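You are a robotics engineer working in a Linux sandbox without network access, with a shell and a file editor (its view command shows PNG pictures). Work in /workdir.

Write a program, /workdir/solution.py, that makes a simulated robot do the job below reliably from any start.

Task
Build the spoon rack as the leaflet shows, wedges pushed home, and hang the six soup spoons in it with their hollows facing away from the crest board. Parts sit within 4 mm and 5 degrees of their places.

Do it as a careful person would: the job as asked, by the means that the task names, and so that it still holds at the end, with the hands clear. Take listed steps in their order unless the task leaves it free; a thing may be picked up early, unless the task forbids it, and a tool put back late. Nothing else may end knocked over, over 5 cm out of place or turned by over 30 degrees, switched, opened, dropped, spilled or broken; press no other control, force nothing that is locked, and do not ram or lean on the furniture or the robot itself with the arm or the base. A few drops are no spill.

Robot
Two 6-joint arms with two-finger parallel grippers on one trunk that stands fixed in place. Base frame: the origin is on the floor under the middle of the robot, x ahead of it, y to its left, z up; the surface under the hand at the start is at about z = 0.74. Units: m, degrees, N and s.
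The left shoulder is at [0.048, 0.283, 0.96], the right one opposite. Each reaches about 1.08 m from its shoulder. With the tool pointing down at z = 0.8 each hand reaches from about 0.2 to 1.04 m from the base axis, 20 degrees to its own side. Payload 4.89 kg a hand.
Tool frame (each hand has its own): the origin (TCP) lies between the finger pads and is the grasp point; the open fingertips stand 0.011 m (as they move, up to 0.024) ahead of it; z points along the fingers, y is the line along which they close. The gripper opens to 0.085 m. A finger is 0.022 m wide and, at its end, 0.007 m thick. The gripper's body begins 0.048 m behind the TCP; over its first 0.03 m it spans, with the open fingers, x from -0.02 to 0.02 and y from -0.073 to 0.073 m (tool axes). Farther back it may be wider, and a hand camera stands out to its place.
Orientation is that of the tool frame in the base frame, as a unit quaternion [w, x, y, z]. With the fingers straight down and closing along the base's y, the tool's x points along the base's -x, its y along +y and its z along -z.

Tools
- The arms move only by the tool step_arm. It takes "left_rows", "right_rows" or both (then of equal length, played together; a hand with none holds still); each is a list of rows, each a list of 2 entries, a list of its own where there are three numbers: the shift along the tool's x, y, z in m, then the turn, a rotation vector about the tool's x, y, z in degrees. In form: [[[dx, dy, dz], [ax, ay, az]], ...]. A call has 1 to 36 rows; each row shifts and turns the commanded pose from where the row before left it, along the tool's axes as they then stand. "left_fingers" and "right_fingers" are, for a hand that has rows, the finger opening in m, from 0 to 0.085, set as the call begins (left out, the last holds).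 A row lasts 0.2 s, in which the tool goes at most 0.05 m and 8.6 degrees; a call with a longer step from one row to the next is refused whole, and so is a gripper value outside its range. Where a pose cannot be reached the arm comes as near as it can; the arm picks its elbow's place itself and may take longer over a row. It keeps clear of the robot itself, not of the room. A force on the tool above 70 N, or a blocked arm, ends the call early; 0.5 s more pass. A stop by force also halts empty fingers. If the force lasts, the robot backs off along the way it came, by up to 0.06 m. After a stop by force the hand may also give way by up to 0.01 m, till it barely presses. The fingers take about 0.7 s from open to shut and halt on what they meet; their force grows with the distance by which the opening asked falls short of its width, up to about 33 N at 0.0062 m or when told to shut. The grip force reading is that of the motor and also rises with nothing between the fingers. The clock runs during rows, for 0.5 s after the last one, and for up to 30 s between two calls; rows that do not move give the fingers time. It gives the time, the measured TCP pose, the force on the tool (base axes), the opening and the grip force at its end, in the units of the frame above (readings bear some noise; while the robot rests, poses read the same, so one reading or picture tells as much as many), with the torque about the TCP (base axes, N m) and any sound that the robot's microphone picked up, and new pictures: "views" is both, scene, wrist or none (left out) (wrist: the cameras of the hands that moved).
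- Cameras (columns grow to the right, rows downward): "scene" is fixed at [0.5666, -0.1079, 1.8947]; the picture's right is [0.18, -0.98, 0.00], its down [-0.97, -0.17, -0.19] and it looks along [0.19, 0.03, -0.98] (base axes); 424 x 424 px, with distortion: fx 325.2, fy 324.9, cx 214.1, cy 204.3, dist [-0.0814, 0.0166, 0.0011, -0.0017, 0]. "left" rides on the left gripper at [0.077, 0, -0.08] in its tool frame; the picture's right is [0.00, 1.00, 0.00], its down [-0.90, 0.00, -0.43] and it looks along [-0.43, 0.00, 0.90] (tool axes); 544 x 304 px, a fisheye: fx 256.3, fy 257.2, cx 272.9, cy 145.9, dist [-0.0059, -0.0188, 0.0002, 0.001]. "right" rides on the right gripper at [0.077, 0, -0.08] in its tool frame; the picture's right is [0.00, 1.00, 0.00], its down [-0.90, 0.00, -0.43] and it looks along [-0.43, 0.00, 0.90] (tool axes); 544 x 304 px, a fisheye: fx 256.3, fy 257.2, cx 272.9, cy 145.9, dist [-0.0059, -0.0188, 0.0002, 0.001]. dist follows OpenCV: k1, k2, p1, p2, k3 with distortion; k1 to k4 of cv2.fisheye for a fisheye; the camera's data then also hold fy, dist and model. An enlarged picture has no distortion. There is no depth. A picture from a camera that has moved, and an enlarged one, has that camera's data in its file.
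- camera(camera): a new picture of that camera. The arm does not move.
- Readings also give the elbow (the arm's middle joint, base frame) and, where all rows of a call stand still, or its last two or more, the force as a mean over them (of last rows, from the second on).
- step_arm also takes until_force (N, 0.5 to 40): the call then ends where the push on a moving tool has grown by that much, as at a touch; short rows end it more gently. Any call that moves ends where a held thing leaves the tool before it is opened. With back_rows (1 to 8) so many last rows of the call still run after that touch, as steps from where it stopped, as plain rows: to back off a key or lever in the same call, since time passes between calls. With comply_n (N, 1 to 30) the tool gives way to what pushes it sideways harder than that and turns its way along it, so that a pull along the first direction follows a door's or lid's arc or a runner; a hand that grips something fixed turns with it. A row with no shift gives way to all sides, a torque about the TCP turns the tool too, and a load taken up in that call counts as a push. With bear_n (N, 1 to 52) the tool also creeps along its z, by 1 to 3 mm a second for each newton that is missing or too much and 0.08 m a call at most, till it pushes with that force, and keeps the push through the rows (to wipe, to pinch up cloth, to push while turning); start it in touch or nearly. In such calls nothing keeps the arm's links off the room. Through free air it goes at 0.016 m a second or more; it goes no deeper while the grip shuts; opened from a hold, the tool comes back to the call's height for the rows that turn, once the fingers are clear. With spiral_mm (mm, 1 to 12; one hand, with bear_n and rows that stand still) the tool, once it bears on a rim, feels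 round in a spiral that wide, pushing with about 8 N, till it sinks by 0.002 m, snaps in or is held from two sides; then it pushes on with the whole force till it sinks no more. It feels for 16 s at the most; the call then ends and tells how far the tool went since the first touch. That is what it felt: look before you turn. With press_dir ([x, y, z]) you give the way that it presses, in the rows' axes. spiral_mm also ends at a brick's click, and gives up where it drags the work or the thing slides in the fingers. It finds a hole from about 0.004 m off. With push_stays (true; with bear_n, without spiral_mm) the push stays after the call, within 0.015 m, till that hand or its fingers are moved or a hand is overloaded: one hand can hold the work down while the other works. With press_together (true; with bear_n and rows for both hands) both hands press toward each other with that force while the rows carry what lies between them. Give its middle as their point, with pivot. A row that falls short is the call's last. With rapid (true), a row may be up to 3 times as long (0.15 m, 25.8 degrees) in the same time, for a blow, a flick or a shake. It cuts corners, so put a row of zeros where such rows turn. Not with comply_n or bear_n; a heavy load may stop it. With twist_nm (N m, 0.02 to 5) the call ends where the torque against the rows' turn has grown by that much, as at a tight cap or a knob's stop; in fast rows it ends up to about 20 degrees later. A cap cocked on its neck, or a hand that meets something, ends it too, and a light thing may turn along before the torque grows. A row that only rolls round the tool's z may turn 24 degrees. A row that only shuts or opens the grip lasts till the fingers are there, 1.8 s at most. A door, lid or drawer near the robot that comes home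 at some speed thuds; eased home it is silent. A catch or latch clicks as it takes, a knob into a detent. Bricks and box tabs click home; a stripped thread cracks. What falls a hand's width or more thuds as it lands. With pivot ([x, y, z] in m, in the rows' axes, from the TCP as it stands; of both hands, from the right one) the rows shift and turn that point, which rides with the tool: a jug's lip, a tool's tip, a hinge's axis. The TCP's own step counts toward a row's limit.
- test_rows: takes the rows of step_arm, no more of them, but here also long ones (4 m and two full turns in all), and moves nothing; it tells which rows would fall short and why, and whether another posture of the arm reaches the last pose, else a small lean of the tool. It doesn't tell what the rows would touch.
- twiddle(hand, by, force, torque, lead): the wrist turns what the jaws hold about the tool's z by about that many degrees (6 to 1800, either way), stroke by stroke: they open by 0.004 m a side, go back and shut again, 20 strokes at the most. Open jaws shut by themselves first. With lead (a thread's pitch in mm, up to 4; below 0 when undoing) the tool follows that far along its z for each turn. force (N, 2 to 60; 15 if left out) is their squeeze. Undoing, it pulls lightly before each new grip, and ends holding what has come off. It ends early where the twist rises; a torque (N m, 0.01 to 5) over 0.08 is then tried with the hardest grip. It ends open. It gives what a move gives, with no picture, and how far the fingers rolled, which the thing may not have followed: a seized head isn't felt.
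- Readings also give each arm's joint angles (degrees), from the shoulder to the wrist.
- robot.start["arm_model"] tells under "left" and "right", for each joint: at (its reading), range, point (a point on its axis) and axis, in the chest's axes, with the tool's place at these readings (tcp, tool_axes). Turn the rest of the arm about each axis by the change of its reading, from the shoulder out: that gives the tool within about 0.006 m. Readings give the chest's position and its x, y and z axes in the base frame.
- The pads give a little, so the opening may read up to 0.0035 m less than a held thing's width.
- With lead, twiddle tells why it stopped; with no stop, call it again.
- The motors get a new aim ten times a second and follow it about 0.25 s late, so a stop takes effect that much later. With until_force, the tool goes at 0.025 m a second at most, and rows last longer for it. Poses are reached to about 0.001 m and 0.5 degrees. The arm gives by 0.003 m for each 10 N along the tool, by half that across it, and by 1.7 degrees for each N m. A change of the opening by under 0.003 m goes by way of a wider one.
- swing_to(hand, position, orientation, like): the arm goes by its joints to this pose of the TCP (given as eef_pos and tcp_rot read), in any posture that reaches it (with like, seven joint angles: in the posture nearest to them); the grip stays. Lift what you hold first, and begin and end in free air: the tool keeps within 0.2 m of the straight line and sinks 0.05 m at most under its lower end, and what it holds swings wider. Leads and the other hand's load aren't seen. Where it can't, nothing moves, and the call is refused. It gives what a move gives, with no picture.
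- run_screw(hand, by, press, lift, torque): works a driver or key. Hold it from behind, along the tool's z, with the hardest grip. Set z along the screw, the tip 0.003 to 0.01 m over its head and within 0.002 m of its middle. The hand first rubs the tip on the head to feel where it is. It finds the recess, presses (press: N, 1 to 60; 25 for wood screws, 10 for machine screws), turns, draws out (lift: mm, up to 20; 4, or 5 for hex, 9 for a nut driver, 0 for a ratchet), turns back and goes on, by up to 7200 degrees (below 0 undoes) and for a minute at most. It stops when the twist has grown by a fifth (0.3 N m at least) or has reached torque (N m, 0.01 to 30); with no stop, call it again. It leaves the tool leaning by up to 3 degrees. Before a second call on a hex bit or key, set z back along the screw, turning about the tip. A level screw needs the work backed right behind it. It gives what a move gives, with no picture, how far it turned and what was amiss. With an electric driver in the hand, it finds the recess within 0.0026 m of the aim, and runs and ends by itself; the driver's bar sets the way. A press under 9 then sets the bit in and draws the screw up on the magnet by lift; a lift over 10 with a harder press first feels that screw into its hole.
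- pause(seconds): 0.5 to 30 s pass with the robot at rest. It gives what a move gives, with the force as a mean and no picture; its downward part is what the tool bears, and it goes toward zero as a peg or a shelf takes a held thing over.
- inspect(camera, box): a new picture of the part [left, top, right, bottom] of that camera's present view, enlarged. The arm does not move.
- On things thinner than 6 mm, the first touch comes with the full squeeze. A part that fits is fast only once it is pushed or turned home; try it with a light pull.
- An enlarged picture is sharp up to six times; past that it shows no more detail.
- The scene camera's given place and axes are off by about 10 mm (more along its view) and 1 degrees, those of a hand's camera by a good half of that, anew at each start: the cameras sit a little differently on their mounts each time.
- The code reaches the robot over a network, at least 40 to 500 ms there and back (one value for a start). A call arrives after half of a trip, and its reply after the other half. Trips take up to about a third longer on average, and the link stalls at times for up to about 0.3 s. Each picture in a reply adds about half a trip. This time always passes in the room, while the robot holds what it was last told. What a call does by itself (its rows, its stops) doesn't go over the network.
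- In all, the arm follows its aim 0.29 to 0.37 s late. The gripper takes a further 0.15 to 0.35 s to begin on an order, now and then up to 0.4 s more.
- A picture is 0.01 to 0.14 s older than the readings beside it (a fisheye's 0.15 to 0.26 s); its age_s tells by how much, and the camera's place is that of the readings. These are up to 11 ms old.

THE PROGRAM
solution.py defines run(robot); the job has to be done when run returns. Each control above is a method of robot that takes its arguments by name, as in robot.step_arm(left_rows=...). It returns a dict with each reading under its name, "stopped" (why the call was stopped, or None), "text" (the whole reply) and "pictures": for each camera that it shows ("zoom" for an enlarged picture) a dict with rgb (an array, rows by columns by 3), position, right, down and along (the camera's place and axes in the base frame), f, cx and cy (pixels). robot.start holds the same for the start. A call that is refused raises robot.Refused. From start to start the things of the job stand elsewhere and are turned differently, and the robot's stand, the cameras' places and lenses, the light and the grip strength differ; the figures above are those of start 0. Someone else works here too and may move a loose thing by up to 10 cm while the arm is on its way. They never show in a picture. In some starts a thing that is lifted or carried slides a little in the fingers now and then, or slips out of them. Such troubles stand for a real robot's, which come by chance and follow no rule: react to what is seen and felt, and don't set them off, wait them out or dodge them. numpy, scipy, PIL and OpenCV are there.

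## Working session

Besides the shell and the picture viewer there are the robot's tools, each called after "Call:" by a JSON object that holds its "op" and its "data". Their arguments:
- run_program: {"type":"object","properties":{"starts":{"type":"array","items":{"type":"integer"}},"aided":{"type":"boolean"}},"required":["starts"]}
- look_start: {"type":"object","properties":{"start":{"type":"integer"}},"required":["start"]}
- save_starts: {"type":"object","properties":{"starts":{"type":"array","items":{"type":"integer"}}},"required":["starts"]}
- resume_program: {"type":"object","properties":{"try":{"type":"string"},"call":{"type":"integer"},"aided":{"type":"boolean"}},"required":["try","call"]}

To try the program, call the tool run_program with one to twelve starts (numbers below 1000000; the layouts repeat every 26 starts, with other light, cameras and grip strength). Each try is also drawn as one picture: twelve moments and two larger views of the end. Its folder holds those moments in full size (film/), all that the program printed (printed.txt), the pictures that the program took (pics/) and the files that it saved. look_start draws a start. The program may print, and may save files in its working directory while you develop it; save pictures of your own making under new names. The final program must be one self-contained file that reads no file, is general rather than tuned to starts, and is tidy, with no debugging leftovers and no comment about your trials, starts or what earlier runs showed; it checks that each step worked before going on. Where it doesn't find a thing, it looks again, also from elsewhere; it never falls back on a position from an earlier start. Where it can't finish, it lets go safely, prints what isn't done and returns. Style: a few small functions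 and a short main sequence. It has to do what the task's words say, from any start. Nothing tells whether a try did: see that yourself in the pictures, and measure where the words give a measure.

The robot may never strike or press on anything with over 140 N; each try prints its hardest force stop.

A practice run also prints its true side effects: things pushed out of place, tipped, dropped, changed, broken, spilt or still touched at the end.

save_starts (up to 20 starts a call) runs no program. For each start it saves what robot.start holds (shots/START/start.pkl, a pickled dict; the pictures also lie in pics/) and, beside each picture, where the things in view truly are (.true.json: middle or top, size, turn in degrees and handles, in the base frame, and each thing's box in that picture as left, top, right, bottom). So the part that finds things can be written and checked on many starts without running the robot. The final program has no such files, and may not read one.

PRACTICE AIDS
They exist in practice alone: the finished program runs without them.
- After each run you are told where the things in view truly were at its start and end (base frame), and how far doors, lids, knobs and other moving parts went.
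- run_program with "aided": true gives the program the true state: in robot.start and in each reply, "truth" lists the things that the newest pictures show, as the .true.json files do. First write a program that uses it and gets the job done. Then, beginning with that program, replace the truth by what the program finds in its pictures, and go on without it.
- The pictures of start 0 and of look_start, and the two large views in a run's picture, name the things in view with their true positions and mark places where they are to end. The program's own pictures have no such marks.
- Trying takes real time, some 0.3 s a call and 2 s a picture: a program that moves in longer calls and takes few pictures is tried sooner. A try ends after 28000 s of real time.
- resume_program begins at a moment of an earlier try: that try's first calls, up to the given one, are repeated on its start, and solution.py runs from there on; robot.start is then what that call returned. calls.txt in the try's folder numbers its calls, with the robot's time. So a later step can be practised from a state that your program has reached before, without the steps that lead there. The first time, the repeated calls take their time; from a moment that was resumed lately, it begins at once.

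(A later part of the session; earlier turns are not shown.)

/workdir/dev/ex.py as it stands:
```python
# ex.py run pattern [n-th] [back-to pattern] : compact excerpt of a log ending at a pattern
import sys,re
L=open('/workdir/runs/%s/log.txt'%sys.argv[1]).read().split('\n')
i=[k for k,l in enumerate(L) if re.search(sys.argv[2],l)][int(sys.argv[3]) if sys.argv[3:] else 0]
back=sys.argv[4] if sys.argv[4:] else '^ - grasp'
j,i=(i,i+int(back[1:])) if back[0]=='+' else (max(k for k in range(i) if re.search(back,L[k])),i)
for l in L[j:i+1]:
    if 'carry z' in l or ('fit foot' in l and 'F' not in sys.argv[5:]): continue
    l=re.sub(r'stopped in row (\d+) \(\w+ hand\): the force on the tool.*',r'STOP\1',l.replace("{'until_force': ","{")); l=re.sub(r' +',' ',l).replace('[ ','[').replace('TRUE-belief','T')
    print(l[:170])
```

```bash
cd /workdir && grep -n "crest" runs/021_start81/log.txt | head -20; python3 dev/ex.py 021_start81 "== fill 8" 1 +60 | cut -c1-260
```

```text
789:== fill 8 the crest board #453 cpu93
790: - locate crest board [851.7 323.  791. ] #453 cpu93
795:   fit crest board [115, 116] sup 0.87 seen 383 [-0.3 -0.  -0.6 -0.1 -0.1 -0. ] TRUE-belief [-0.7 -0.4  0.6] yaw -0.3 tilt 0/0 
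796: - grasp crest board left w8 at[-30   0  57] lean50 tw0 bank0 cam[-1.  0.] cost 1.5 to seat #458 cpu94
798:   fit crest board [117] sup 0.80 seen 73 [ 0.7 -0.4 -0.   0.1  0.1 -0.1] TRUE-belief [-1.3  0.2  0.6] yaw -0.3 tilt 0/0 
810:!! TROUBLE the crest board slipped out of the left hand
882:== fill 8 the crest board #494 cpu134
883: - locate crest board [811.4 168.5 790.4] #494 cpu134
887:   fit crest board [130, 131] sup 0.13 seen 358 [ 0.1  0.1  0.   0.  -0.   0. ] TRUE-belief [ 150.1 -136.6  -46.5] yaw -75.4 tilt 90/0 
888:!! TROUBLE the crest board is not where it was
972:== fill 8 the crest board #526 cpu152
973: - locate crest board [ 850.4 -330.5  784. ] #526 cpu153
976:   fit crest board [145, 146] sup 0.41 seen 364 [ -2.  -17.2   0.    0.   -0.    1.3] TRUE-belief [ 94.5 364.9 -40. ] yaw 0.2 tilt 90/0 
977:!! TROUBLE the crest board is not where it was
1049:== fill 8 the crest board #554 cpu174
1050: - locate crest board [ 850.4 -330.5  784. ] #554 cpu174
1053:   fit crest board [158, 159] sup 0.29 seen 238 [ 5.1  0.  -0.  -0.  -0.   0.1] TRUE-belief [111.5 357.4 -40. ] yaw 1.4 tilt 90/0 
1054:!! TROUBLE the crest board is not where it was
== fill 8 the crest board #494 cpu134
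 - locate crest board [811.4 168.5 790.4] #494 cpu134
 r #495 t1240 n4 at [777.3 109.3 938.7] err [2.5 -0.4 2.8] 0.1 F [0. -1. 0.9] w0.2 
 r #497 t1244 n7 at [714. 203. 912.8] err [0.3 0.5 -1.2] 0.1 F [0.2 -0.5 0.6] w0.2 
 fit stand+ [130, 131] sup 0.50 seen 702 [0.3 -0.5 0. -0. -0. -0. ] 
 fit crest board [130, 131] sup 0.13 seen 358 [0.1 0.1 0. 0. -0. 0. ] T [150.1 -136.6 -46.5] yaw -75.4 tilt 90/0 
!! TROUBLE the crest board is not where it was
== review #498 cpu135
 r #499 t1250 n15 at [900.5 -338.7 1044. ] err [-4.9 -0.1 -0.7] 0.2 F [-0.4 -1.2 0. ] w0.2 
 r #501 t1253 n5 at [765.6 -204.7 1056.9] err [3.1 -2.3 -1.8] 0.4 F [1. -0.3 0.3] w0.2 
 r #503 t1256 n5 at [889.9 -101.5 1053.1] err [0.9 0.5 3.1] 0.3 F [-0.9 0.2 0.8] w0.2 
 r #505 t1260 n5 at [725. -1.4 1064.6] err [-1.3 0.9 -0.1] 0.4 F [1. -0.4 0.4] w0.2 
 r #507 t1263 n5 at [892.1 96.4 1038.9] err [0.8 -1.5 -1.4] 0.1 F [0.5 0.9 -0.2] w0.2 
 r #509 t1267 n4 at [774.9 214.8 1042.7] err [-0.3 2.8 0.2] 0.3 F [-0.4 -0.4 0.7] w0.2 
 r #511 t1273 n16 at [473.3 -286.4 1115.7] err [1.8 -0.4 -1.1] 0.2 F [0.3 -0.6 0.3] w0.2 
 l #512 t1276 n10 at [890. 512.8 1048.9] err [4.2 -2.1 1.4] 0.4 F [-0.7 -0.2 0.3] w32.0 
 l #514 t1282 n10 at [482.2 510.2 1113.4] err [-1.2 0.5 -3.4] 0.4 F [0.2 0.5 -0.3] w32.0 
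 r #515 t1284 n4 at [596.9 -332.4 1020.3] err [-1.4 3.1 0.3] 0.3 F [-0.4 0.1 -0.9] w0.2 
 found lo[709 -418 761] lo[817 -506 747] lo[677 -232 759] sh[729 -325 755] sh[959 -311 746] sh[671 215 746] sp[889 -340 743] sp[713 -341 743]
== build #516 cpu148
 - verify side #516 cpu148
 r #517 t1300 n9 at [804.5 -200.1 971.1] err [0.6 -3.7 -0.8] 0.1 F [0.3 -0.4 -0.3] w0.2 
 r #519 t1304 n9 at [793.4 -103. 955.3] err [1.2 -2.3 1.7] 0.3 F [-0.6 -0.5 0. ] w0.2 
 fit side [140, 141] sup 0.76 seen 304 [0.1 -0.2 0.4 0. -0.1 -0.1] T [-0.1 0.4 -0.4] yaw 0.3 tilt 0/0 
 fit side [140, 141] sup 0.80 seen 303 [0.1 -0.2 -5.5 0.1 -0. -0.2] T [-0.1 0.4 -0.5] yaw 0.4 tilt 0/0 
 fit side [140, 141] sup 0.62 seen 335 [0.2 -0.2 -3. 0. 0.1 -0. ] T [-0.1 0.5 -9. ] yaw 0.2 tilt 0/0 
 fit side [140, 141] sup 0.49 seen 379 [0.1 -0.2 -2.7 0. 0.2 0. ] T [-0.1 0.4 -15.3] yaw 0.2 tilt 0/0 
 TRUE rack: si[100. 2.2 85. ] y0 t0 si[-99.3 2.8 85. ] y0 t0
 - verify side #520 cpu149
 fit side [140, 141] sup 0.87 seen 252 [-0.5 -0.1 0. -0.3 0.1 -0. ] T [-0.4 -0.8 -0. ] yaw 0.3 tilt 0/0 
 fit side [140, 141] sup 0.87 seen 250 [-0.4 -0.3 -5.8 -0.3 0.1 -0. ] T [-0.3 -0.7 -0.2] yaw 0.2 tilt 0/0 
 fit side [140, 141] sup 0.68 seen 272 [-0. -0.8 -2.2 -0.9 -0.2 0. ] T [0.3 -0.4 -9.8] yaw 0.2 tilt 0/1 
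 fit side [140, 141] sup 0.62 seen 289 [0.1 -0.9 -3.2 -1. -0.3 0.1] T [0.4 -0.2 -14.8] yaw 0.1 tilt 0/1 
 TRUE rack: si[100. 2.2 85. ] y0 t0 si[-99.3 2.8 85. ] y0 t0
 - verify shelf #520 cpu149
 fit shelf [140, 141] sup 0.80 seen 495 [-0.2 -0.4 -0.5 -0.6 0.2 -0. ] T [-0.4 0.4 0.5] yaw 0.2 tilt 0/1 
 fit shelf [140, 141] sup 0.80 seen 496 [-0.2 -0.3 -6.3 -0.6 0.1 0. ] T [-0.3 0.4 0.3] yaw 0.2 tilt 0/1 
 fit shelf [140, 141] sup 0.82 seen 495 [-0.2 -0.3 -12.1 -0.4 0. 0.1] T [-0.2 0.3 0.1] yaw 0.1 tilt 0/0 
 fit shelf [140, 141] sup 0.40 seen 551 [0.6 1.3 -5.2 -1. -0.5 -0.7] T [1.3 -0.5 -12.8] yaw 0.9 tilt 0/1 
 TRUE rack: sh[1.2 15.1 144. ] y-180 t0 sh[0. -39.1 94. ] y0 t0
 - verify shelf #520 cpu150
 fit shelf [140, 141] sup 0.85 seen 614 [-0.3 0. 0. -0.3 -0.1 0. ] T [-0.3 -0.5 -0. ] yaw 0.2 tilt 0/0 
 fit shelf [140, 141] sup 0.84 seen 614 [-0.3 0.1 -5.9 -0.3 -0.1 0. ] T [-0.3 -0.5 -0.1] yaw 0.2 tilt 0/0 
 fit shelf [140, 141] sup 0.47 seen 614 [0.6 0.1 -0.2 0.4 0. 0. ] T [-0.3 -1.4 -11.8] yaw 0.2 tilt 0/0 
 fit shelf [140, 141] sup 0.47 seen 614 [0.5 0.2 -5.9 0.1 0. 0. ] T [-0.2 -1.3 -12.1] yaw 0.2 tilt 0/0 
 TRUE rack: sh[1.2 15.1 144. ] y-180 t0 sh[0. -39.1 94. ] y0 t0
 - verify wedge #520 cpu150
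 fit wedge [140, 141] sup 0.54 seen 68 [-1.1 0.9 -0.6 -0.2 -0.1 0.7] T [0.5 0.6 0.6] yaw 1.5 tilt 0/0 
 fit wedge [140, 141] sup 0.57 seen 68 [4.6 0.5 -0.5 -0.2 0.2 0.8] T [0.1 0.9 0.5] yaw 1.4 tilt 0/0 
 fit wedge [140, 141] sup 0.56 seen 70 [0.7 -0. 0.4 0.3 0.1 1.6] T [0.2 10.8 -0.4] yaw 0.6 tilt 0/0 
 fit wedge [140, 141] sup 0.39 seen 66 [-1.6 -0.9 0.4 0. 0.2 1.2] T [-0.2 19.1 -0.4] yaw 1.0 tilt 0/0 
 TRUE rack: we[-98.1 -39.2 107. ] y-180 t1 we[-96.9 14.9 156. ] y-179 t0 we[99.4 14.2 156. ] y1 t1 we[99.2 -39.9 106. ] y2 t0
 - verify wedge #520 cpu150
 fit wedge [140, 141] sup 0.00 seen 0 [0. 0. 0. 0. 0. 0.] T [-0.5 -0.2 1. ] yaw 0.2 tilt 1/0 
 fit wedge [140, 141] sup 0.00 seen 0 [0. 0. 0. 0. 0. 0.] T [-0.8 -6.2 1. ] yaw 0.2 tilt 1/0 
 fit wedge [140, 141] sup 0.00 seen 0 [0. 0. 0. 0. 0. 0.] T [-1.2 -12.1 1. ] yaw 0.2 tilt 1/0 
 fit wedge [140, 141] sup 0.00 seen 0 [0. 0. 0. 0. 0. 0.] T [-1.5 -18.1 1. ] yaw 0.2 tilt 1/0 
 r #521 t1311 n10 at [798.2 37. 997.7] err [-0.9 1.4 0.4] 0.2 F [1.1 0.7 0.5] w0.2 
```

```bash
cd /workdir && sed -n 789,812p runs/021_start81/log.txt | cut -c1-230; echo; grep -n "== fill 8" -A400 runs/021_start67/log.txt | grep -v "fit side\|fit foot" | cut -c1-200 | head -75
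```

```text
== fill 8 the crest board #453 cpu93
 - locate crest board [851.7 323.  791. ] #453 cpu93
     r #454 t1086 n24   at [ 470.6 -286.7 1118.7] err [-0.9 -0.7  1.9] 0.3 F [ 0.7 -0.3  0. ] w0.2   
     l #455 t1090 n10   at [816.4 355.  945.9] err [ 0.8 -0.6  1.3] 0.3 F [-0.2 -0.1 -0.3] w0.0   
     l #457 t1096 n11   at [870.7 424.1 914.8] err [-1.1  0.  -0. ] 0.3 F [-0.1 -0.2 -0.6] w0.0   
   fit stand+ [115, 116] sup 0.83 seen 679 [-0.4  0.3 -0.   0.  -0.   0.1]  
   fit crest board [115, 116] sup 0.87 seen 383 [-0.3 -0.  -0.6 -0.1 -0.1 -0. ] TRUE-belief [-0.7 -0.4  0.6] yaw -0.3 tilt 0/0 
 - grasp crest board left w8 at[-30   0  57] lean50 tw0 bank0 cam[-1.  0.] cost 1.5 to seat #458 cpu94
     l #459 t1104 n31 open 32.0  at [776.9 343.  843.2] err [ 1.7 -0.5 -0.9] 0.3 F [ 0.3 -0.2  0. ] w32.2   
   fit crest board [117] sup 0.80 seen 73 [ 0.7 -0.4 -0.   0.1  0.1 -0.1] TRUE-belief [-1.3  0.2  0.6] yaw -0.3 tilt 0/0 
     l #461 t1108 n7  {'until_force': 5} at [792.8 338.9 827.6] err [-0.7  0.3  0. ] 0.4 F [ 0.1  0.  -0.7] w32.2   
     l #462 t1109 n1  {'until_force': 5} at [794.  338.9 827.7] err [-0.6  0.6  0.3] 0.4 F [-0.3  0.5 -0.6] w32.2   
     l #463 t1111 n5  {'until_force': 5} at [803.8 335.9 817.6] err [-1.2  0.4 -0.8] 0.4 F [-0.3 -0.4 -0.1] w32.2   
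     l #464 t1112 n1  {'until_force': 5} at [805.9 336.  819. ] err [-0.2  0.7 -0.2] 0.4 F [ 0.   0.5 -0.3] w32.2   
     l #465 t1114 n1  {'until_force': 5} at [804.7 336.  817.9] err [-0.6  0.9 -0.9] 0.2 F [0.  0.2 0.2] w32.2   
     l #466 t1115 n1 open 0.0  at [804.8 336.1 818.1] err [-0.5  1.  -0.7] 0.2 F [-0.1 -0.6  0.4] w7.7   
     l #467 t1117 n6   at [805.9 336.4 851.9] err [ 0.6  1.3 -0.9] 0.3 F [-1.  -0.5 -1. ] w7.7   
 - insert  #467 cpu94
     carry z [87, 102, 103, 95, 92, 92, 94, 103, 138, 265, 341, 298]
     l #469 t1151 n1 open 32.0  at [ 946.    72.5 1091.4] err [-0.2 -0.3  0.1] 0.0 F [ 0.4  0.5 -0.6] w32.0   
     l #469 t1151 n36  {'until_force': 2.5} at [ 946.    72.5 1091.4] err [-0.2 -0.3  0.1] 0.0 F [ 0.4  0.5 -0.6] w32.0   
!! TROUBLE the crest board slipped out of the left hand
== review  #469 cpu94
     l #470 t1155 n17   at [ 480.3  509.  1115.4] err [-3.1 -0.7 -1.4] 0.1 F [-0.2  0.1  0.7] w32.0   

651:== fill 8 the crest board #349 cpu91
652- - locate crest board [854.1 359.3 791. ] #349 cpu91
653-     l #350 t898 n7   at [868.5 362.9 951.8] err [-1.2 -0.3  0.5] 0.1 F [-0.2  1.2  0.4] w0.1   
654-     l #352 t903 n12   at [793.4 377.7 938.4] err [ 1.   1.2 -0.4] 0.1 F [0.2 0.5 0.3] w0.1   
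655-   fit stand+ [102, 103] sup 0.81 seen 658 [-0.5 -0.5  0.  -0.  -0.  -0.1]  
656-   fit crest board [102, 103] sup 0.79 seen 359 [ 0.1 -0.  -0.1 -0.3  0.1 -0. ] TRUE-belief [0.1 0.2 0.1] yaw 0.5 tilt 0/0 
657- - grasp crest board left w8 at[ 8  0 60] lean40 tw0 bank0 cam[-1.  0.] cost 0.6 to seat #353 cpu91
658-     l #354 t908 n12 open 32.0  at [820.7 360.4 855.1] err [-0.5 -0.5 -0.9] 0.2 F [-0.6 -0.3  1.5] w32.1   
659-   fit crest board [104] sup 0.88 seen 71 [ 0.1 -0.1 -1.   0.1 -0.2 -0. ] TRUE-belief [0.1 0.3 1.1] yaw 0.5 tilt 0/0 
660-     l #356 t911 n7  {'until_force': 5} at [837.7 360.1 836.1] err [-0.2  0.1 -0. ] 0.2 F [ 0.9  0.3 -0.5] w32.1   
661-     l #357 t913 n5  {'until_force': 5} at [847.2 360.3 825.3] err [ 0.3  0.6 -0.1] 0.1 F [ 0.2 -0.1  0.3] w32.1   
662-     l #358 t915 n1 open 0.0  at [847.2 360.2 825.2] err [ 0.3  0.5 -0.2] 0.3 F [-0.5 -0.4 -0.3] w7.7   
663-     l #359 t917 n6   at [846.7 359.8 859.7] err [-0.2  0.1  0.3] 0.2 F [-0.3 -0.3 -1.5] w7.7   
664- - insert  #359 cpu91
665-     carry z [85, 85, 85, 84, 81, 85, 98, 100, 104, 148, 192, 245, 289]
666-     l #361 t942 n39  {'until_force': 2.5} at [ 906.2   11.4 1057. ] err [-0.8  1.  -1.3] 0.2 F [ 0.1 -0.9 -1.2] w7.7   
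667- - peck 0 0 #361 cpu92
669-     l #363 t946 n5  {'until_force': 5} at [ 908.3   11.  1037.6] err [ 0.7  0.3 -0.2] 0.4 F [ 0.8  0.3 -0.6] w7.7   
670-     l #364 t947 n1  {'until_force': 5} at [ 906.7   11.4 1036.9] err [-0.1  0.7 -0.7] 0.2 F [ 0.4  0.6 -1.6] w7.7   
671-     l #365 t948 n1  {'until_force': 5} at [ 907.4   10.6 1037.5] err [ 0.4  0.1 -0.3] 0.3 F [-0.3  0.3 -0.5] w7.7   
672-     carry z [262, 260, 259, 257, 256, 255, 253, 252, 250, 249]
673-     l #366 t950 n10  {'until_force': 5} at [ 906.9   10.7 1024. ] err [-0.1  0.2  0.2] 0.4 F [ 0.6  0.5 -1.3] w7.7   
674-     carry z [247, 243, 239, 236, 232, 228, 224, 220, 216, 212]
675-     l #367 t954 n20  {'until_force': 10} at [ 907.4    9.9 1004.5] err [ 0.4 -0.6  0. ] 0.3 F [-0.6 -0.3  1.3] w7.7 stopped in row 15 (left hand): the force on the tool changed by as muc  
676-     l #368 t956 n7   at [ 907.3    9.5 1042.7] err [ 0.3 -1.  -0.2] 0.3 F [-0.3 -0.5 -1.1] w7.7   
677- - regrip  #368 cpu92
678-     l #369 t959 n6   at [ 906.8    9.8 1076.5] err [-0.2 -0.7 -0.4] 0.3 F [-0.7  0.  -1.3] w7.7   
679-     l #370 t960 n2   at [ 907.4   11.7 1085.1] err [ 0.3  0.3 -0.3] 0.1 F [ 0.2  0.3 -1.5] w7.7   
680-     carry z [263, 253, 243, 233, 224, 214, 204, 194, 184, 175, 165]
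681-     l #372 t968 n42  {'until_force': 2.5} at [ 907.6    9.7 1004.6] err [ 0.4 -1.9 -0.2] 0.2 F [0.5 1.1 1.4] w7.7 stopped in row 35 (left hand): the force on the tool changed by as muc  
682-     l #373 t970 n1 open 13.0  at [ 907.6    9.8 1004.6] err [ 0.4 -1.8 -0.2] 0.2 F [ 0.5 -0.7  0.6] w13.5   
684-   fit crest board [106] sup 0.28 seen 46 [-0.4  0.6  0.  -1.   0.  -0. ] TRUE-belief [ 0. -2. 14.] yaw 0.2 tilt 0/1 
685-   fit crest board [106] sup 0.81 seen 31 [ 9.3  0.1 -0.  -0.1 -0.  -0. ] TRUE-belief [-1.2  7.6 -1. ] yaw 0.2 tilt 0/0 
686-   fit crest board [106] sup 0.00 seen 0 [0. 0. 0. 0. 0. 0.] TRUE-belief [  0.6  -1.5 -26. ] yaw 0.2 tilt 0/0 
687-     l #375 t972 n2  {'until_force': 5} at [ 908.3    2.7 1005.8] err [-0.3 -1.5  0.2] 0.2 F [-0.4 -0.3 -0.1] w13.5   
688-     l #376 t974 n1 open 0.0  at [ 909.3    2.2 1005.7] err [ 0.7 -2.   0.1] 0.1 F [ 1.2  0.5 -0.4] w7.8   
689-     l #377 t975 n1   at [ 908.9    2.8 1008.5] err [ 0.3 -1.4 -0.1] 0.1 F [ 0.4  0.7 -0.7] w7.8   
690- - peck 0 0 #377 cpu92
692-     l #379 t978 n3  {'until_force': 5} at [ 906.7   12.  1007.4] err [-0.3 -1.6 -1.4] 0.2 F [ 1.3  0.1 -1.6] w7.8   
693-     l #380 t979 n1  {'until_force': 5} at [ 906.6   12.6 1009.2] err [-0.7 -1.2 -0.5] 0.3 F [ 0.1  0.  -0.6] w7.8   
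694-     l #381 t980 n1  {'until_force': 5} at [ 906.6   12.5 1009. ] err [-1.1 -1.  -0.4] 0.3 F [-0.5  0.4 -0.8] w7.8   
695-     carry z [233, 231, 230, 229, 227, 226, 224, 223, 222, 220]
696-     l #382 t982 n10  {'until_force': 5} at [ 906.9   12.1 1006.5] err [-0.8 -1.4 -0.1] 0.4 F [0.4 0.3 0.3] w7.8 stopped in row 6 (left hand): the force on the tool changed by as much  
697-     carry z [229, 228, 226, 224, 222, 220, 218, 216, 214, 212, 211]
698-     l #383 t984 n11  {'until_force': 10} at [ 907.    12.5 1006.4] err [-0.7 -1.  -0.2] 0.4 F [-0.4 -0.4  1.3] w7.8 stopped in row 5 (left hand): the force on the tool changed by as much  
699-     l #384 t986 n7   at [ 907.4   12.7 1042.1] err [-0.3 -0.8 -1. ] 0.3 F [ 0.2  0.1 -1.2] w7.8   
700- - regrip  #384 cpu92
701-     l #385 t988 n6   at [ 907.1   12.4 1075.6] err [-0.6 -1.1 -1.5] 0.3 F [-0.2  0.9 -1.7] w7.8   
702-     l #386 t990 n2   at [ 906.    11.7 1085.1] err [-1.2 -0.6 -0.3] 0.3 F [-0.1 -0.3 -1.8] w7.8   
703-     l #387 t990 n1  {'until_force': 5} at [ 907.5   12.4 1085.4] err [-0.3 -0.2 -0.2] 0.2 F [ 0.1  0.3 -0.7] w7.8   
704-     carry z [263, 253, 244, 234, 224, 214, 204, 195, 185, 175, 165]
705-     l #389 t998 n42  {'until_force': 2.5} at [ 907.6   12.4 1006.5] err [-0.2 -0.2 -0.1] 0.2 F [-0.5 -0.4  0.1] w7.8 stopped in row 34 (left hand): the force on the tool changed by as muc  
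706-     l #390 t1000 n1 open 13.0  at [ 907.9   11.7 1006.5] err [ 0.1 -0.9 -0.1] 0.2 F [ 0.1 -0.5  0.1] w13.1   
708-   fit crest board [108] sup 0.28 seen 48 [-0.9  0.8  0.  -0.9  0.  -0. ] TRUE-belief [-2.1  6.5 15. ] yaw 0.2 tilt 0/1 
709-   fit crest board [108] sup 0.79 seen 28 [-2.7  0.1 -0.  -0.   0.  -0. ] TRUE-belief [-1.1  5.   0. ] yaw 0.2 tilt 0/0 
710-   fit crest board [108] sup 0.15 seen 10 [-2.9 -0.3  0.   0.1  0.   0. ] TRUE-belief [ -0.7   4.8 -25. ] yaw 0.2 tilt 0/0 
711-     l #392 t1002 n1  {'until_force': 5} at [ 906.9   15.1 1005.9] err [ 0.3 -0.8  0.4] 0.3 F [ 0.2  0.9 -0.4] w13.1   
712-     l #393 t1004 n1 open 0.0  at [ 906.8   15.4 1006.1] err [ 0.2 -0.5  0.6] 0.3 F [ 0.2 -0.3  0.1] w8.1   
713-     l #394 t1005 n1   at [ 907.3   14.6 1007.5] err [ 0.7 -1.3 -1. ] 0.3 F [-0.9 -0.5  0.2] w8.1   
714- - peck 3 0 #394 cpu92
716-     l #396 t1007 n2  {'until_force': 5} at [ 907.6   10.2 1008. ] err [ 0.5 -0.9 -0.6] 0.2 F [-1.9 -0.1 -1.1] w8.1   
717-     l #397 t1008 n1  {'until_force': 5} at [ 907.5   10.1 1008.2] err [ 0.3 -0.8 -0.3] 0.5 F [-0.6 -0.2 -0.7] w8.1   
718-     carry z [232, 230, 229, 227, 226, 225, 223, 222, 220, 219]
719-     l #398 t1010 n10  {'until_force': 5} at [ 907.4   10.4 1005.4] err [ 0.2 -0.5  0.1] 0.4 F [-0.8  0.1  1.5] w8.1 stopped in row 6 (left hand): the force on the tool changed by as much  
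720-     carry z [228, 226, 224, 222, 220, 218, 216, 214, 212, 210]
721-     l #399 t1012 n10  {'until_force': 10} at [ 907.6   10.  1005.2] err [ 0.4 -0.9 -0.1] 0.3 F [-0.4  0.2  1. ] w8.1 stopped in row 5 (left hand): the force on the tool changed by as much  
722-     l #400 t1014 n7   at [ 907.6   10.2 1043.3] err [ 0.4 -0.7 -0.2] 0.4 F [ 0.1  0.2 -1.2] w8.1   
723- - regrip  #400 cpu93
724-     l #401 t1016 n6   at [ 907.3    9.2 1078.1] err [ 0.1 -1.7  0.6] 0.4 F [ 0.4  0.5 -0.1] w8.1   
725-     l #402 t1018 n2   at [ 907.6   10.4 1085.4] err [ 0.4 -2.  -0. ] 0.5 F [ 0.4  0.4 -1.5] w8.1   
726-     l #403 t1019 n1  {'until_force': 5} at [ 907.6   13.6 1085.1] err [ 0.6  0.1 -0.3] 0.4 F [ 0.2  0.5 -1.3] w8.1   
727-     l #404 t1020 n1  {'until_force': 5} at [ 906.7   13.1 1085.6] err [-0.   0.5 -0.1] 0.3 F [-0.7  0.  -1.7] w8.1   
728-     carry z [263, 253, 244, 234, 224, 214, 204, 195, 185, 175, 165]
729-     l #406 t1027 n42  {'until_force': 2.5} at [ 906.8   13.3 1006.4] err [0.1 0.7 0.2] 0.2 F [ 0.1  1.  -0.1] w8.1 stopped in row 34 (left hand): the force on the tool changed by as muc  
730-     l #407 t1029 n1 open 13.0  at [ 906.9   13.3 1006.1] err [ 0.2  0.7 -0.1] 0.3 F [ 0.5  1.1 -0.8] w13.1   
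```

View /workdir/runs/021_start81/film.png

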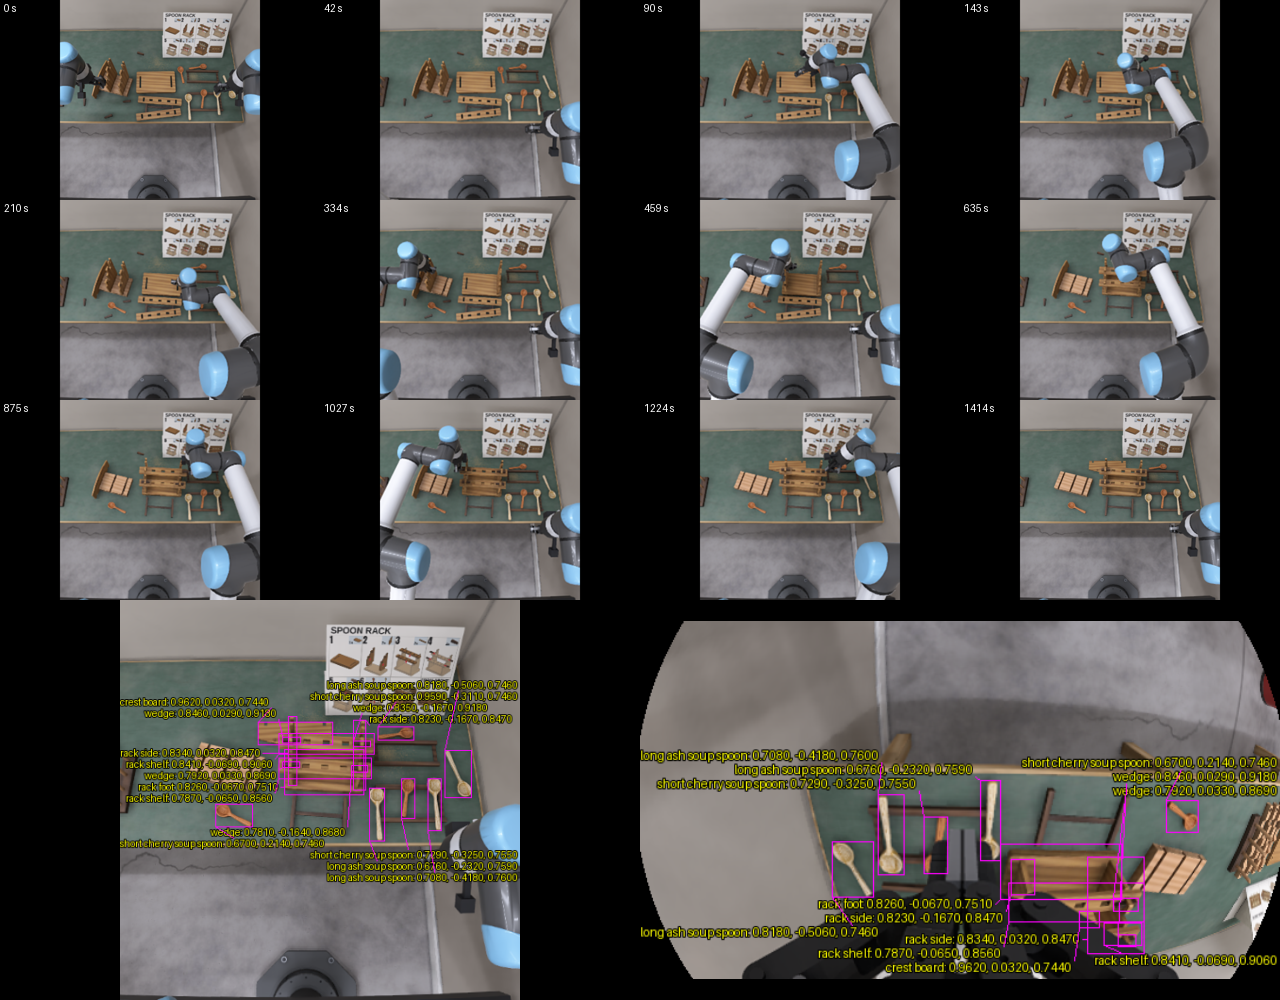

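```bash
cd /workdir && for r in 018 019 020 021; do echo $r; cat runs/${r}_*/log.txt | grep -E "^ - grasp" | awk '{print $3}' | sort | uniq -c | tr '\n' ' '; echo; cat runs/${r}_*/log.txt | grep -E "TROUBLE.*slipped" | awk '{print $4}' | sort | uniq -c| tr '\n' ' '; echo; done; grep -n "== fill 1 " -A230 runs/021_start81/log.txt | grep -E "peck|regrip|fit|stopped|TRUE rack|grasp" | cut -c1-175 | head -70
```

```text
018
      4 crest       7 foot      19 long      13 shelf      21 short      15 side      30 wedge 
      1 long       2 shelf       6 wedge 
019
     12 crest       7 foot      41 long      26 shelf      55 short      24 side      83 wedge 
      1 crest       2 shelf       2 short       2 wedge 
020
     12 crest       9 foot      50 long      25 shelf      74 short      24 side      76 wedge 
      3 long       1 shelf       7 short       2 wedge 
021
     12 crest       8 foot      47 long      24 shelf      54 short      24 side      68 wedge 
      1 crest       3 long       4 short       2 wedge 
122-   fit stand+ [34, 35] sup 0.81 seen 969 [ 0.3 -0.1 -0.   0.  -0.   0.1]  
123-   fit side [34, 35] sup 0.79 seen 495 [-0.1  0.  -0.1  0.1 -0.   0.1] TRUE-belief [-0.3 -0.4  0.1] yaw -0.5 tilt 0/0 
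124- - grasp side left w10 at[  0  17 119] lean10 tw0 bank0 cam[ 0. -1.] cost 0.0 to seat #106 cpu56
126-   fit side [36] sup 0.84 seen 189 [ 0.   0.6 -0.1 -0.1 -0.  -0.3] TRUE-belief [-0.8 -0.3  0.2] yaw -0.1 tilt 0/0 
138- - peck 0 0 #117 cpu57
139-   fit foot [37] sup 0.92 seen 156 [ 0.2 -0.6 -0.   0.   0.   0. ] TRUE-belief [ 0.6  0.2 -0. ] yaw 0.3 tilt 0/0 
143-     l #121 t358 n10  {'until_force': 5} at [844.9  33.7 922.6] err [ 0.1 -0.  -0.2] 0.3 F [ 1.1 -0.7 -2.2] w10.1 stopped in row 10 (left hand): the force on the tool chan
145- - regrip  #122 cpu57
151-     l #127 t372 n26  {'until_force': 2.5} at [844.   20.2 925.1] err [ 0.3  0.1 -0. ] 0.2 F [1.1 0.9 0.2] w10.1 stopped in row 25 (left hand): the force on the tool chang
153-   fit foot [38] sup 0.85 seen 198 [ 0.2  0.2 -0.  -0.   0.  -0.1] TRUE-belief [ 0.4  0.4 -0. ] yaw 0.4 tilt 0/0 
154-   fit side [38] sup 0.74 seen 115 [ 0.2 -0.   0.  -0.   0.1 -0. ] TRUE-belief [-0.5 -0.4 -0. ] yaw 0.3 tilt 0/0 
158- - peck 0 0 #132 cpu57
159-   fit foot [39] sup 0.88 seen 169 [-0.2 -0.2 -0.  -0.   0.  -0. ] TRUE-belief [ 0.6  0.2 -0. ] yaw 0.4 tilt 0/0 
163-     l #136 t386 n10  {'until_force': 5} at [845.1  34.5 922.9] err [1.3 1.2 0.1] 0.4 F [-0.1 -0.6 -0.2] w10.1 stopped in row 9 (left hand): the force on the tool changed 
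165- - peck 0.0 0.8 #137 cpu57
166-   fit foot [40] sup 0.93 seen 165 [ 0.3  0.  -0.  -0.   0.  -0. ] TRUE-belief [ 0.5  0.4 -0. ] yaw 0.4 tilt 0/0 
170-     l #141 t394 n10  {'until_force': 5} at [844.9  32.9 922.8] err [ 1.2  0.2 -0.2] 0.2 F [ 1.3 -0.2  0.7] w10.1 stopped in row 9 (left hand): the force on the tool chang
172- - peck -0.0 -0.8 #142 cpu57
173-   fit foot [41] sup 0.97 seen 166 [-0.1  0.1  0.   0.  -0.   0.1] TRUE-belief [ 0.4  0.3 -0. ] yaw 0.3 tilt 0/0 
177-     l #146 t402 n10  {'until_force': 5} at [845.3  31.7 922.4] err [ 1.3  0.8 -0.1] 0.5 F [-0.8 -0.5 -2. ] w10.1 stopped in row 9 (left hand): the force on the tool chang
179- - peck 2.5 0.0 #147 cpu57
180-   fit foot [42] sup 0.93 seen 164 [ 0.2 -0.2 -0.  -0.   0.   0. ] TRUE-belief [ 0.7  0.5 -0. ] yaw 0.3 tilt 0/0 
183-     l #150 t409 n10  {'until_force': 5} at [846.3  34.1 923.3] err [1.  1.1 0.2] 0.2 F [-0.3 -0.6 -0.3] w10.1 stopped in row 9 (left hand): the force on the tool changed 
185- - peck -2.5 -0.0 #151 cpu57
186-   fit foot [43] sup 0.97 seen 162 [-0.2  0.1 -0.  -0.   0.  -0.2] TRUE-belief [ 0.6  0.3 -0. ] yaw 0.5 tilt 0/0 
192-     l #157 t419 n10  {'until_force': 5} at [843.4  33.1 924.4] err [2.2 0.8 0.1] 0.5 F [ 0.6 -0.3  0.6] w10.1 stopped in row 8 (left hand): the force on the tool changed 
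194- - peck 0.0 1.6 #158 cpu57
195-   fit foot [44] sup 0.94 seen 171 [ 0.1  0.1 -0.  -0.   0.  -0. ] TRUE-belief [ 0.5  0.4 -0. ] yaw 0.5 tilt 0/0 
201-     l #164 t429 n10  {'until_force': 5} at [845.7  35.1 922.2] err [ 2.9  1.1 -0.1] 0.6 F [ 0.7 -1.7 -2.2] w10.1 stopped in row 10 (left hand): the force on the tool chan
203- - regrip  #165 cpu57
209-     l #170 t443 n26  {'until_force': 2.5} at [845.3  20.5 925.2] err [ 2.9 -0.1  0.2] 0.6 F [ 0.9  0.8 -1.5] w10.1 stopped in row 25 (left hand): the force on the tool ch
211-   fit foot [45] sup 0.80 seen 199 [-0.2 -0.  -0.  -0.   0.   0. ] TRUE-belief [ 0.5  0.2 -0. ] yaw 0.5 tilt 0/0 
212-   fit side [45] sup 0.75 seen 125 [ 0.4  1.6 -0.   0.   0.2 -0. ] TRUE-belief [-0.5  1.2 -0. ] yaw -0.5 tilt 0/0 
217- - peck -0.0 -1.6 #176 cpu57
218-   fit foot [46] sup 0.90 seen 168 [-0.1  0.  -0.  -0.   0.   0. ] TRUE-belief [ 0.5  0.1 -0. ] yaw 0.5 tilt 0/0 
223-     l #181 t459 n10  {'until_force': 5} at [846.2  29.8 924.7] err [ 2.  -0.3 -0. ] 0.4 F [-0.3 -0.2  0. ] w10.0 stopped in row 8 (left hand): the force on the tool chang
225- - peck 5 0 #182 cpu57
226-   fit foot [47] sup 0.93 seen 163 [ 0.1  0.2 -0.   0.   0.   0. ] TRUE-belief [ 0.3  0.3 -0. ] yaw 0.5 tilt 0/0 
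229-     l #185 t466 n10  {'until_force': 5} at [850.5  31.6 924.7] err [ 1.7 -0.1  0.1] 0.4 F [0.7 0.1 0.5] w10.0 stopped in row 9 (left hand): the force on the tool changed 
231- - peck -5 0 #186 cpu58
232-   fit foot [48] sup 0.97 seen 157 [-0.   0.1 -0.   0.   0.  -0.1] TRUE-belief [ 0.2  0.3 -0. ] yaw 0.5 tilt 0/0 
236-     l #190 t474 n10  {'until_force': 5} at [839.8  32.3 924.8] err [1.4 0.8 0.2] 0.4 F [-1.1 -1.   0.2] w10.0 stopped in row 9 (left hand): the force on the tool changed 
238- - peck 0.0 2.4 #191 cpu58
239-   fit foot [49] sup 0.93 seen 175 [-0.1 -0.4 -0.  -0.   0.   0. ] TRUE-belief [ 0.6  0.2 -0. ] yaw 0.5 tilt 0/0 
243-     l #195 t482 n10  {'until_force': 5} at [846.8  34.3 924.7] err [ 3.3  0.2 -0.1] 0.6 F [0.4 0.6 0.7] w10.0 stopped in row 8 (left hand): the force on the tool changed 
245- - peck -0.0 -2.4 #196 cpu58
246-   fit foot [50] sup 0.94 seen 168 [ 0.1  0.4  0.   0.  -0.   0.1] TRUE-belief [ 0.2  0.2 -0. ] yaw 0.4 tilt 0/0 
256-     l #205 t498 n9  {'until_force': 10} at [845.8  30.9 904.8] err [3.2 0.6 0.2] 0.6 F [-0.5  0.6 -0.4] w10.0 stopped in row 9 (left hand): the force on the tool changed 
261-   fit foot+ [51, 52] sup 0.81 seen 1204 [ 1.1 -0.3 -0.   0.   0.  -0.1] TRUE-belief [-0.4  0.3 -0. ] yaw 0.5 tilt 0/0 
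262-   fit side [51, 52] sup 0.78 seen 464 [ 0.1  0.3 -0.1  0.2 -0.1 -0. ] TRUE-belief [-0.7  0.7  0.1] yaw 0.5 tilt 0/0 
263-   fit side [51, 52] sup 0.77 seen 463 [ 0.1  0.2 -6.1  0.2 -0.1  0. ] TRUE-belief [-0.7  0.7  0.1] yaw 0.4 tilt 0/0 
264-   fit side [51, 52] sup 0.53 seen 465 [-0.1  0.5 -4.1  0.5  0.1  0.1] TRUE-belief [-1.   0.6 -7.9] yaw 0.4 tilt 0/1 
265-   fit side [51, 52] sup 0.45 seen 504 [-0.1  0.2 -0.   0.3  0.1 -0. ] TRUE-belief [ -0.7   0.5 -18. ] yaw 0.5 tilt 0/0 
266-  TRUE rack: si[100.    2.2  85. ] y0 t0 si[-100.3    2.8   85. ] y0 t0
272-   fit shelf [53, 54] sup 0.83 seen 549 [-0.  -0.1 -0.4 -0.3 -0.2 -0. ] TRUE-belief [-0.3 -0.1 -0.1] yaw 0.3 tilt 0/0 
273- - grasp shelf right w44 at[ 0  0 -3] lean10 tw0 bank0 cam[-1.  0.] cost 1.1 to seat #215 cpu59
275-   fit shelf [55] sup 0.90 seen 281 [ 0.4  0.2 -0.1  0.1 -0.1  0. ] TRUE-belief [-0.1 -0.5  0. ] yaw 0.3 tilt 0/0 
276-   fit shelf [53, 54, 55] sup 0.85 seen 829 [ 0.1  0.2  0.2  0.3 -0.  -0. ] TRUE-belief [-0.1 -0.2 -0.3] yaw 0.3 tilt 0/0 
285- - peck 0 0 #223 cpu60
286-   fit shelf [56] sup 0.82 seen 237 [ 0.2  0.2 -0.2 -0.  -0.1  0. ] TRUE-belief [ 0.5  0.1 -0. ] yaw -0.3 tilt 0/0 
287-   fit shelf [56] sup 0.79 seen 240 [ 0.2  0.3 -0.3  0.2 -0.1 -0. ] TRUE-belief [ 0.4  0.1 -0.1] yaw -0.3 tilt 0/0 
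288-   fit foot+ [56] sup 0.88 seen 211 [-0.5 -0.1  0.  -0.  -0.   0.2] TRUE-belief [-0.4 -0.1 -0. ] yaw 0.2 tilt 0/0 
295-   fit shelf [57] sup 0.82 seen 235 [ 0.1  0.  -0.   0.3 -0.  -0. ] TRUE-belief [-0.1  0.5 -0.2] yaw 0.2 tilt 1/1 
296-   fit shelf [57] sup 0.81 seen 235 [ 0.   0.1 -0.   0.3 -0.  -0. ] TRUE-belief [-0.1  0.5 -0.2] yaw 0.2 tilt 1/1 
303-   fit foot+ [58, 59] sup 0.78 seen 1338 [-0.1  0.4  0.   0.   0.  -0. ] TRUE-belief [ 0.2 -0.2 -0. ] yaw 0.3 tilt 0/0 
304-   fit shelf [58, 59] sup 0.85 seen 535 [ 0.5 -0.3  0.2 -0.2  0.  -0. ] TRUE-belief [-0.2  0.1 -0.2] yaw 0.3 tilt 0/0 
305-   fit shelf [58, 59] sup 0.85 seen 537 [ 0.4 -0.3 -5.8 -0.3  0.  -0. ] TRUE-belief [-0.2  0.1 -0.2] yaw 0.3 tilt 0/0 
306-   fit shelf [58, 59] sup 0.85 seen 537 [  0.4  -0.3 -11.7  -0.3   0.   -0. ] TRUE-belief [-0.2  0.1 -0.3] yaw 0.3 tilt 0/0 
307-   fit shelf [58, 59] sup 0.38 seen 539 [ 0.3 -2.4 -5.2  1.  -0.3 -0. ] TRUE-belief [ -2.3   0.4 -12.8] yaw 0.3 tilt 0/1 
308-  TRUE rack: sh[ -0.9 -40.1  94. ] y0 t0
```

```bash
cd /workdir && cat src/70_survey.py
```

```text
# ---------------------------------------------------------------- finding things

CELL, CORNER = 2, np.array([-40, -40])
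LEVEL = (7, 7, 0.01, 0.01, 0.01, 2.5)
# For each shape: its outline's height over the bench, how far a first guess may be off, and the merit that it needs.
GUESSES = {FOOT: (22, UNCALIBRATED, 1.3), STAND: (27, UNCALIBRATED, 1.05), LEAFLET_HEM: (1, LEVEL, 0.75),
           SHELF: (22, (4, 4, 6, 2, 3, 2), 0.9), WEDGE: (12, (4, 4, 1, 1, 1, 5), 1.25),
           LONG_SPOON: (22, (4, 4, 6, 10, 5, 3), 1.1), SHORT_SPOON: (22, (4, 4, 6, 10, 6, 4), 1.1),
           **dict.fromkeys(FOOTPRINTS.values(), (1, (9, 9, 0.01, 0.01, 0.01, 4), 0.9)),
           **dict.fromkeys(RESTS, (6, (1.5, 1.5, 0.01, 0.01, 0.01, 1.5), 0.8))}
LOOSE = {SHELF: 2, LONG_SPOON: 3, SHORT_SPOON: 3, **dict.fromkeys(RESTS, 1), WEDGE: 4}
COUNTS = {SIDE: 2, CREST: 1, **LOOSE}
UNDERLAYS = (*RESTS, *RESTS.values())


def find_bench(views, within):
    """The bench's frame, from the green area that the views show within this distance."""
    points = lattice((-200, -1500), (1900, 1700), 5, BENCH)
    green = np.zeros(points.shape[:2], bool)
    for view in views:
        near = norm(points - view.eye, axis=-1) < within
        green |= (sample(view.usable * view.likeness("bench"), view.pixels(points)) > 0.6) & near
    green = ndimage.binary_opening(green, np.ones((4, 4)))
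    if green.sum() < 4000:
        raise Trouble("the bench is not in view")
    labels = ndimage.label(ndimage.binary_dilation(green, iterations=20))[0] * green
    spots = points[labels == np.argmax(np.bincount(labels[green]))]
    hull = spots[spatial.ConvexHull(spots[:, :2]).vertices]
    turn = pose(rz=min(np.arange(-90, 90, 0.5), key=lambda angle: np.ptp(hull @ heading(angle))))
    return turn @ pose(*carry(inv(turn), hull).min(0))


def blanket(height, beyond=0):
    """A layer that covers the bench from this far to the left of its right edge."""
    return Field(np.pad(np.ones((160, 70), bool), 1), (-10, beyond - 10), 10), height


def overview(room, offset=0):
    """Views of the bench from high above."""
    spots = zip(itertools.cycle((150 + offset, 400 - offset)), range(150, 1051, 150))
    return [look_at(room.hands, carry(room.bench, (x, y, 0)), 430) for x, y in spots]


def fill_gaps(room, views):
    """Adds views of the largest parts of the bench top that these do not show."""
    points, large = carry(room.bench, lattice((0, 0), (550, room.length), 10, 8)), room.standing()
    unseen = ndimage.binary_erosion(np.min([thing.distance(points) for thing in large], 0) > 0)
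    for _ in range(3):
        depths = ndimage.distance_transform_edt(unseen & (plan_view(views, "bench", points, large)[1] < 0))
        if depths.max() < 2:
            break
        target = points.reshape(-1, 3)[depths.argmax()]
        unseen &= norm(points - target, axis=-1) > 60
        views.append(look_at(room.hands, target, 380))


def bench_points(room, level):
    return carry(room.bench, lattice(CORNER, (700, room.length), CELL, level))


def variants(room, thing):
    """Poses that are easily mistaken for the thing's; there are more where it may have fallen."""
    shape, fallen = thing.shape, thing.shape in room.dropped or thing.shape is WEDGE
    ends = [pose(), pose(rz=180)] if shape in (WEDGE, STAND, LEAFLET, SIDE) else [pose()]
    rolls = [pose(rx=angle) for angle in (0, 22, -22, 44, -44)] if shape.bowl or fallen and shape is SHELF else [pose()]
    rolls += [lying @ pose(rx=angle) for lying in OVERTURNED.get(shape, ())[:fallen]
              for angle in ((0, 20, -20) if shape.bowl else (0,))]
    return [thing.pose] * (len(rolls) > 2) + [levelled(thing.pose) @ end @ rolled for end in ends for rolled in rolls]


def leeway(room, shape):
    """How far a first guess at the pose of a thing of this shape may be off."""
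    return np.maximum(GUESSES[shape][1], (0, 0, 5, 6, 6, 0)) if shape in room.dropped else GUESSES[shape][1]


def afloat(room, thing):
    """How far a part seems to lie above the bench, rest or board that bears it; below zero if it seems sunk in."""
    points = carry(thing.pose, thing.shape.points)
    gaps = [other.distance(points).min() for other in room.without(thing) if other.shape not in SMALL]
    return min(gaps + [points[:, 2].min() - BENCH])


def best_fit(room, things, views, starts, spread, borne=False, pivot=None):
    """Fits things that lie together from each of several poses for the first of them; keeps the best fit.

    A fit's merit is its support; with borne, it is less if the fit leaves the thing afloat or sunk.
    """
    parts, fits = [inv(things[0].pose) @ thing.pose for thing in things], []
    for start in starts:
        for thing, part in zip(things, parts):
            thing.pose = start @ part
        fits.append(Fit(things, views, spread, room.things, pivot))
        fits[-1].merit = fits[-1].support - (0.04 * max(abs(afloat(room, things[0])) - 1.5, 0) if borne else 0)
    best = max(fits, key=lambda fit: fit.merit)
    best.place(best.state)
    return best


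def nearest(views, thing, count):
    return sorted(views, key=lambda view: norm(view.eye - thing.centre))[:count]


def runs_on(image, x, y, angle):
    """From 0 to 1, how far a strip of walnut seems to run on past an end of a wedge that lies so in a plan view."""
    ends = ((x, y) + np.outer([-36, -31, 31, 36], heading(angle)[:2])) / CELL
    return abs(sample(image, ends.reshape(2, 2, 2))).mean(1).max()


def guesses(room, shape, views, raised=0):
    """Poses at which the views may show a thing of this shape that is not yet known, each with a score up to 1."""
    level = GUESSES[shape][0] + raised
    image = plan_view(views, shape.material, bench_points(room, level), room.things)[0]
    if shape in (STAND, *FOOTPRINTS.values()):
        green = plan_view(views, "bench", bench_points(room, 0), room.things)[1]
        image = np.where(green < 0, -1, np.sqrt((1 - green) * np.maximum(image, 0)))
    found = [(score - 0.4 * (runs_on(image, x, y, angle) if shape is WEDGE else 0),
              room.bench @ pose(*CORNER + (x, y), level - shape.thick / 2, rz=angle) @ pose(*-shape.centre))
             for score, x, y, angle in matches(shape, image, CELL)]
    return sorted(found, key=lambda guess: -guess[0])


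def overlaps(things, thing):
    """Whether the thing would lie where one of these does."""
    spine = carry(thing.pose, (thing.shape.balls[:, :3] + thing.shape.centre) / 2)
    return any((other.distance(spine) < 2).mean() > 0.15 for other in things)


def lacking(room, shape):
    """How many things of this shape have yet to be found."""
    return COUNTS[shape] - sum(thing.shape is shape for thing in room.things)


def discover(room, shape, views, count, raised=0):
    """Adds up to count things of this shape to the room, with what goes with them; returns those added."""
    found, added = [], []
    for score, where in guesses(room, shape, views, raised)[:count + 4] if count > 0 else []:
        things = [Thing(part, where @ offset) for part, offset in GROUPS.get(shape, [(shape, pose())])]
        starts = [where] if shape.bowl and shape not in room.dropped else variants(room, things[0])
        near = nearest(views, things[0], 1 if shape in (FOOT, STAND, LEAFLET_HEM) else 3)
        fit = best_fit(room, things, near, starts, leeway(room, shape))
        if not raised or abs(afloat(room, things[0])) < 5:
            found.append((score + fit.support, things))
    for merit, things in sorted(found, key=lambda entry: -entry[0]):
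        if merit > GUESSES[shape][2] and count and (shape in RESTS or not overlaps(room.things, things[0])):
            room.things, added, count = room.things + things, added + things, count - 1
    return added


def insist(room, shape, views):
    """Finds the one thing of this shape, with more views if need be."""
    for offset in (120, 250, None):
        things = discover(room, shape, views, 1)
        if things or offset is None:
            break
        views += overview(room, offset)
    if not things:
        raise Trouble(f"the {shape.name} was not found")
    return things


def working_length(room, views):
    """How far from the bench's right edge the first large thing to the left of the stand lies."""
    green = plan_view(views, "bench", bench_points(room, 0), room.things)[1]
    solid = ndimage.binary_opening((green[:, 30:280] >= 0) & (green[:, 30:280] < 0.3), np.ones((12, 30)))
    places = CORNER[1] + CELL * np.flatnonzero(solid.any(1))
    return min(places[places > carry(inv(room.bench), room.stock[0].centre)[1] + 130], default=room.length) - 5


def shown(room, thing, views):
    """Whether the views show the thing where it is thought to be."""
    return Fit([Thing(thing.shape, thing.pose)], nearest(views, thing, 3), [1.5] * 6, room.without(thing)).support > 0.6


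def take_stock(room, views):
    """Finds the parts that lie about or have fallen on something, and the rests and other clutter between them."""
    fill_gaps(room, views)
    shapes = [shape for shape in COUNTS if shape in LOOSE or shape in room.dropped]
    doubtful = [thing for thing in room.things if thing.shape in shapes and not thing.seat and not shown(room, thing, views)]
    room.things = kept = [thing for thing in room.without(*doubtful) if thing.shape not in UNDERLAYS]
    for raised, shape in itertools.product((0, -10, 22, 115, 165), shapes):
        if raised <= 0 or shape in room.dropped:
            discover(room, FOOTPRINTS.get(shape, shape), views, lacking(room, shape), raised)
    for thing in doubtful:
        if lacking(room, thing.shape) and not overlaps(room.without(*kept), thing):
            room.things = room.things + [thing]
    room.stock = [thing for thing in room.stock if thing in room.things]
    points, low = bench_points(room, 12), [thing for thing in room.things if thing.shape in SMALL + UNDERLAYS]
    walnut = plan_view(views, "walnut", points, room.without(*low))[0]
    clutter = ndimage.binary_opening(abs(walnut) > 0.5, np.ones((3, 3)))
    for thing in low + room.standing():
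        clutter &= thing.distance(points) > (12 if thing.shape in UNDERLAYS else 7)
    room.layers = [blanket(130, room.length), (Field(clutter, CORNER, CELL), 11)]


def orient(room, pictures):
    """Finds the bench in the first pictures, and draws the arms clear of its wall."""
    views = [View(pictures["scene"], Lens(pictures["scene"]))] + [hand.view(pictures[hand.name]) for hand in room.hands]
    room.bench, room.layers = find_bench(views, 3000), [blanket(265)]
    for hand in room.hands:
        hand.withdraw()


def survey(room):
    """Finds all that is on the bench, and calibrates the hand cameras on the foot."""
    room.things, room.layers, room.length = [], [blanket(265)], 1400
    views, close = overview(room), []
    room.bench = find_bench(views, 800)
    room.rack, room.stock, leaflet = (insist(room, shape, views) for shape in (FOOT, STAND, LEAFLET_HEM))
    room.length = working_length(room, views)
    room.layers = [blanket(130, room.length), blanket(45)]
    for hand in room.hands:
        if len(vantages(hand, room.rack[0].centre, 250, [], 0)) > 5:
            for _ in range(5):
                close.append(look_at([hand], room.rack[0].centre, 250, [v for v in close if v.lens is hand.lens], 75))
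    if calibrate(views + close, room.rack[0]) > 0.4 or not room.working():
        raise Trouble("the views of the foot do not agree")
    room.bench, room.wall = find_bench(views, 800), 30
    best_fit(room, room.stock, nearest(views + close, room.stock[0], 5), [flat(room.stock[0].pose, STAND.thick)], LEVEL)
    Fit(leaflet, nearest(views, leaflet[0], 3), LEVEL, room.things)
    take_stock(room, views)
```

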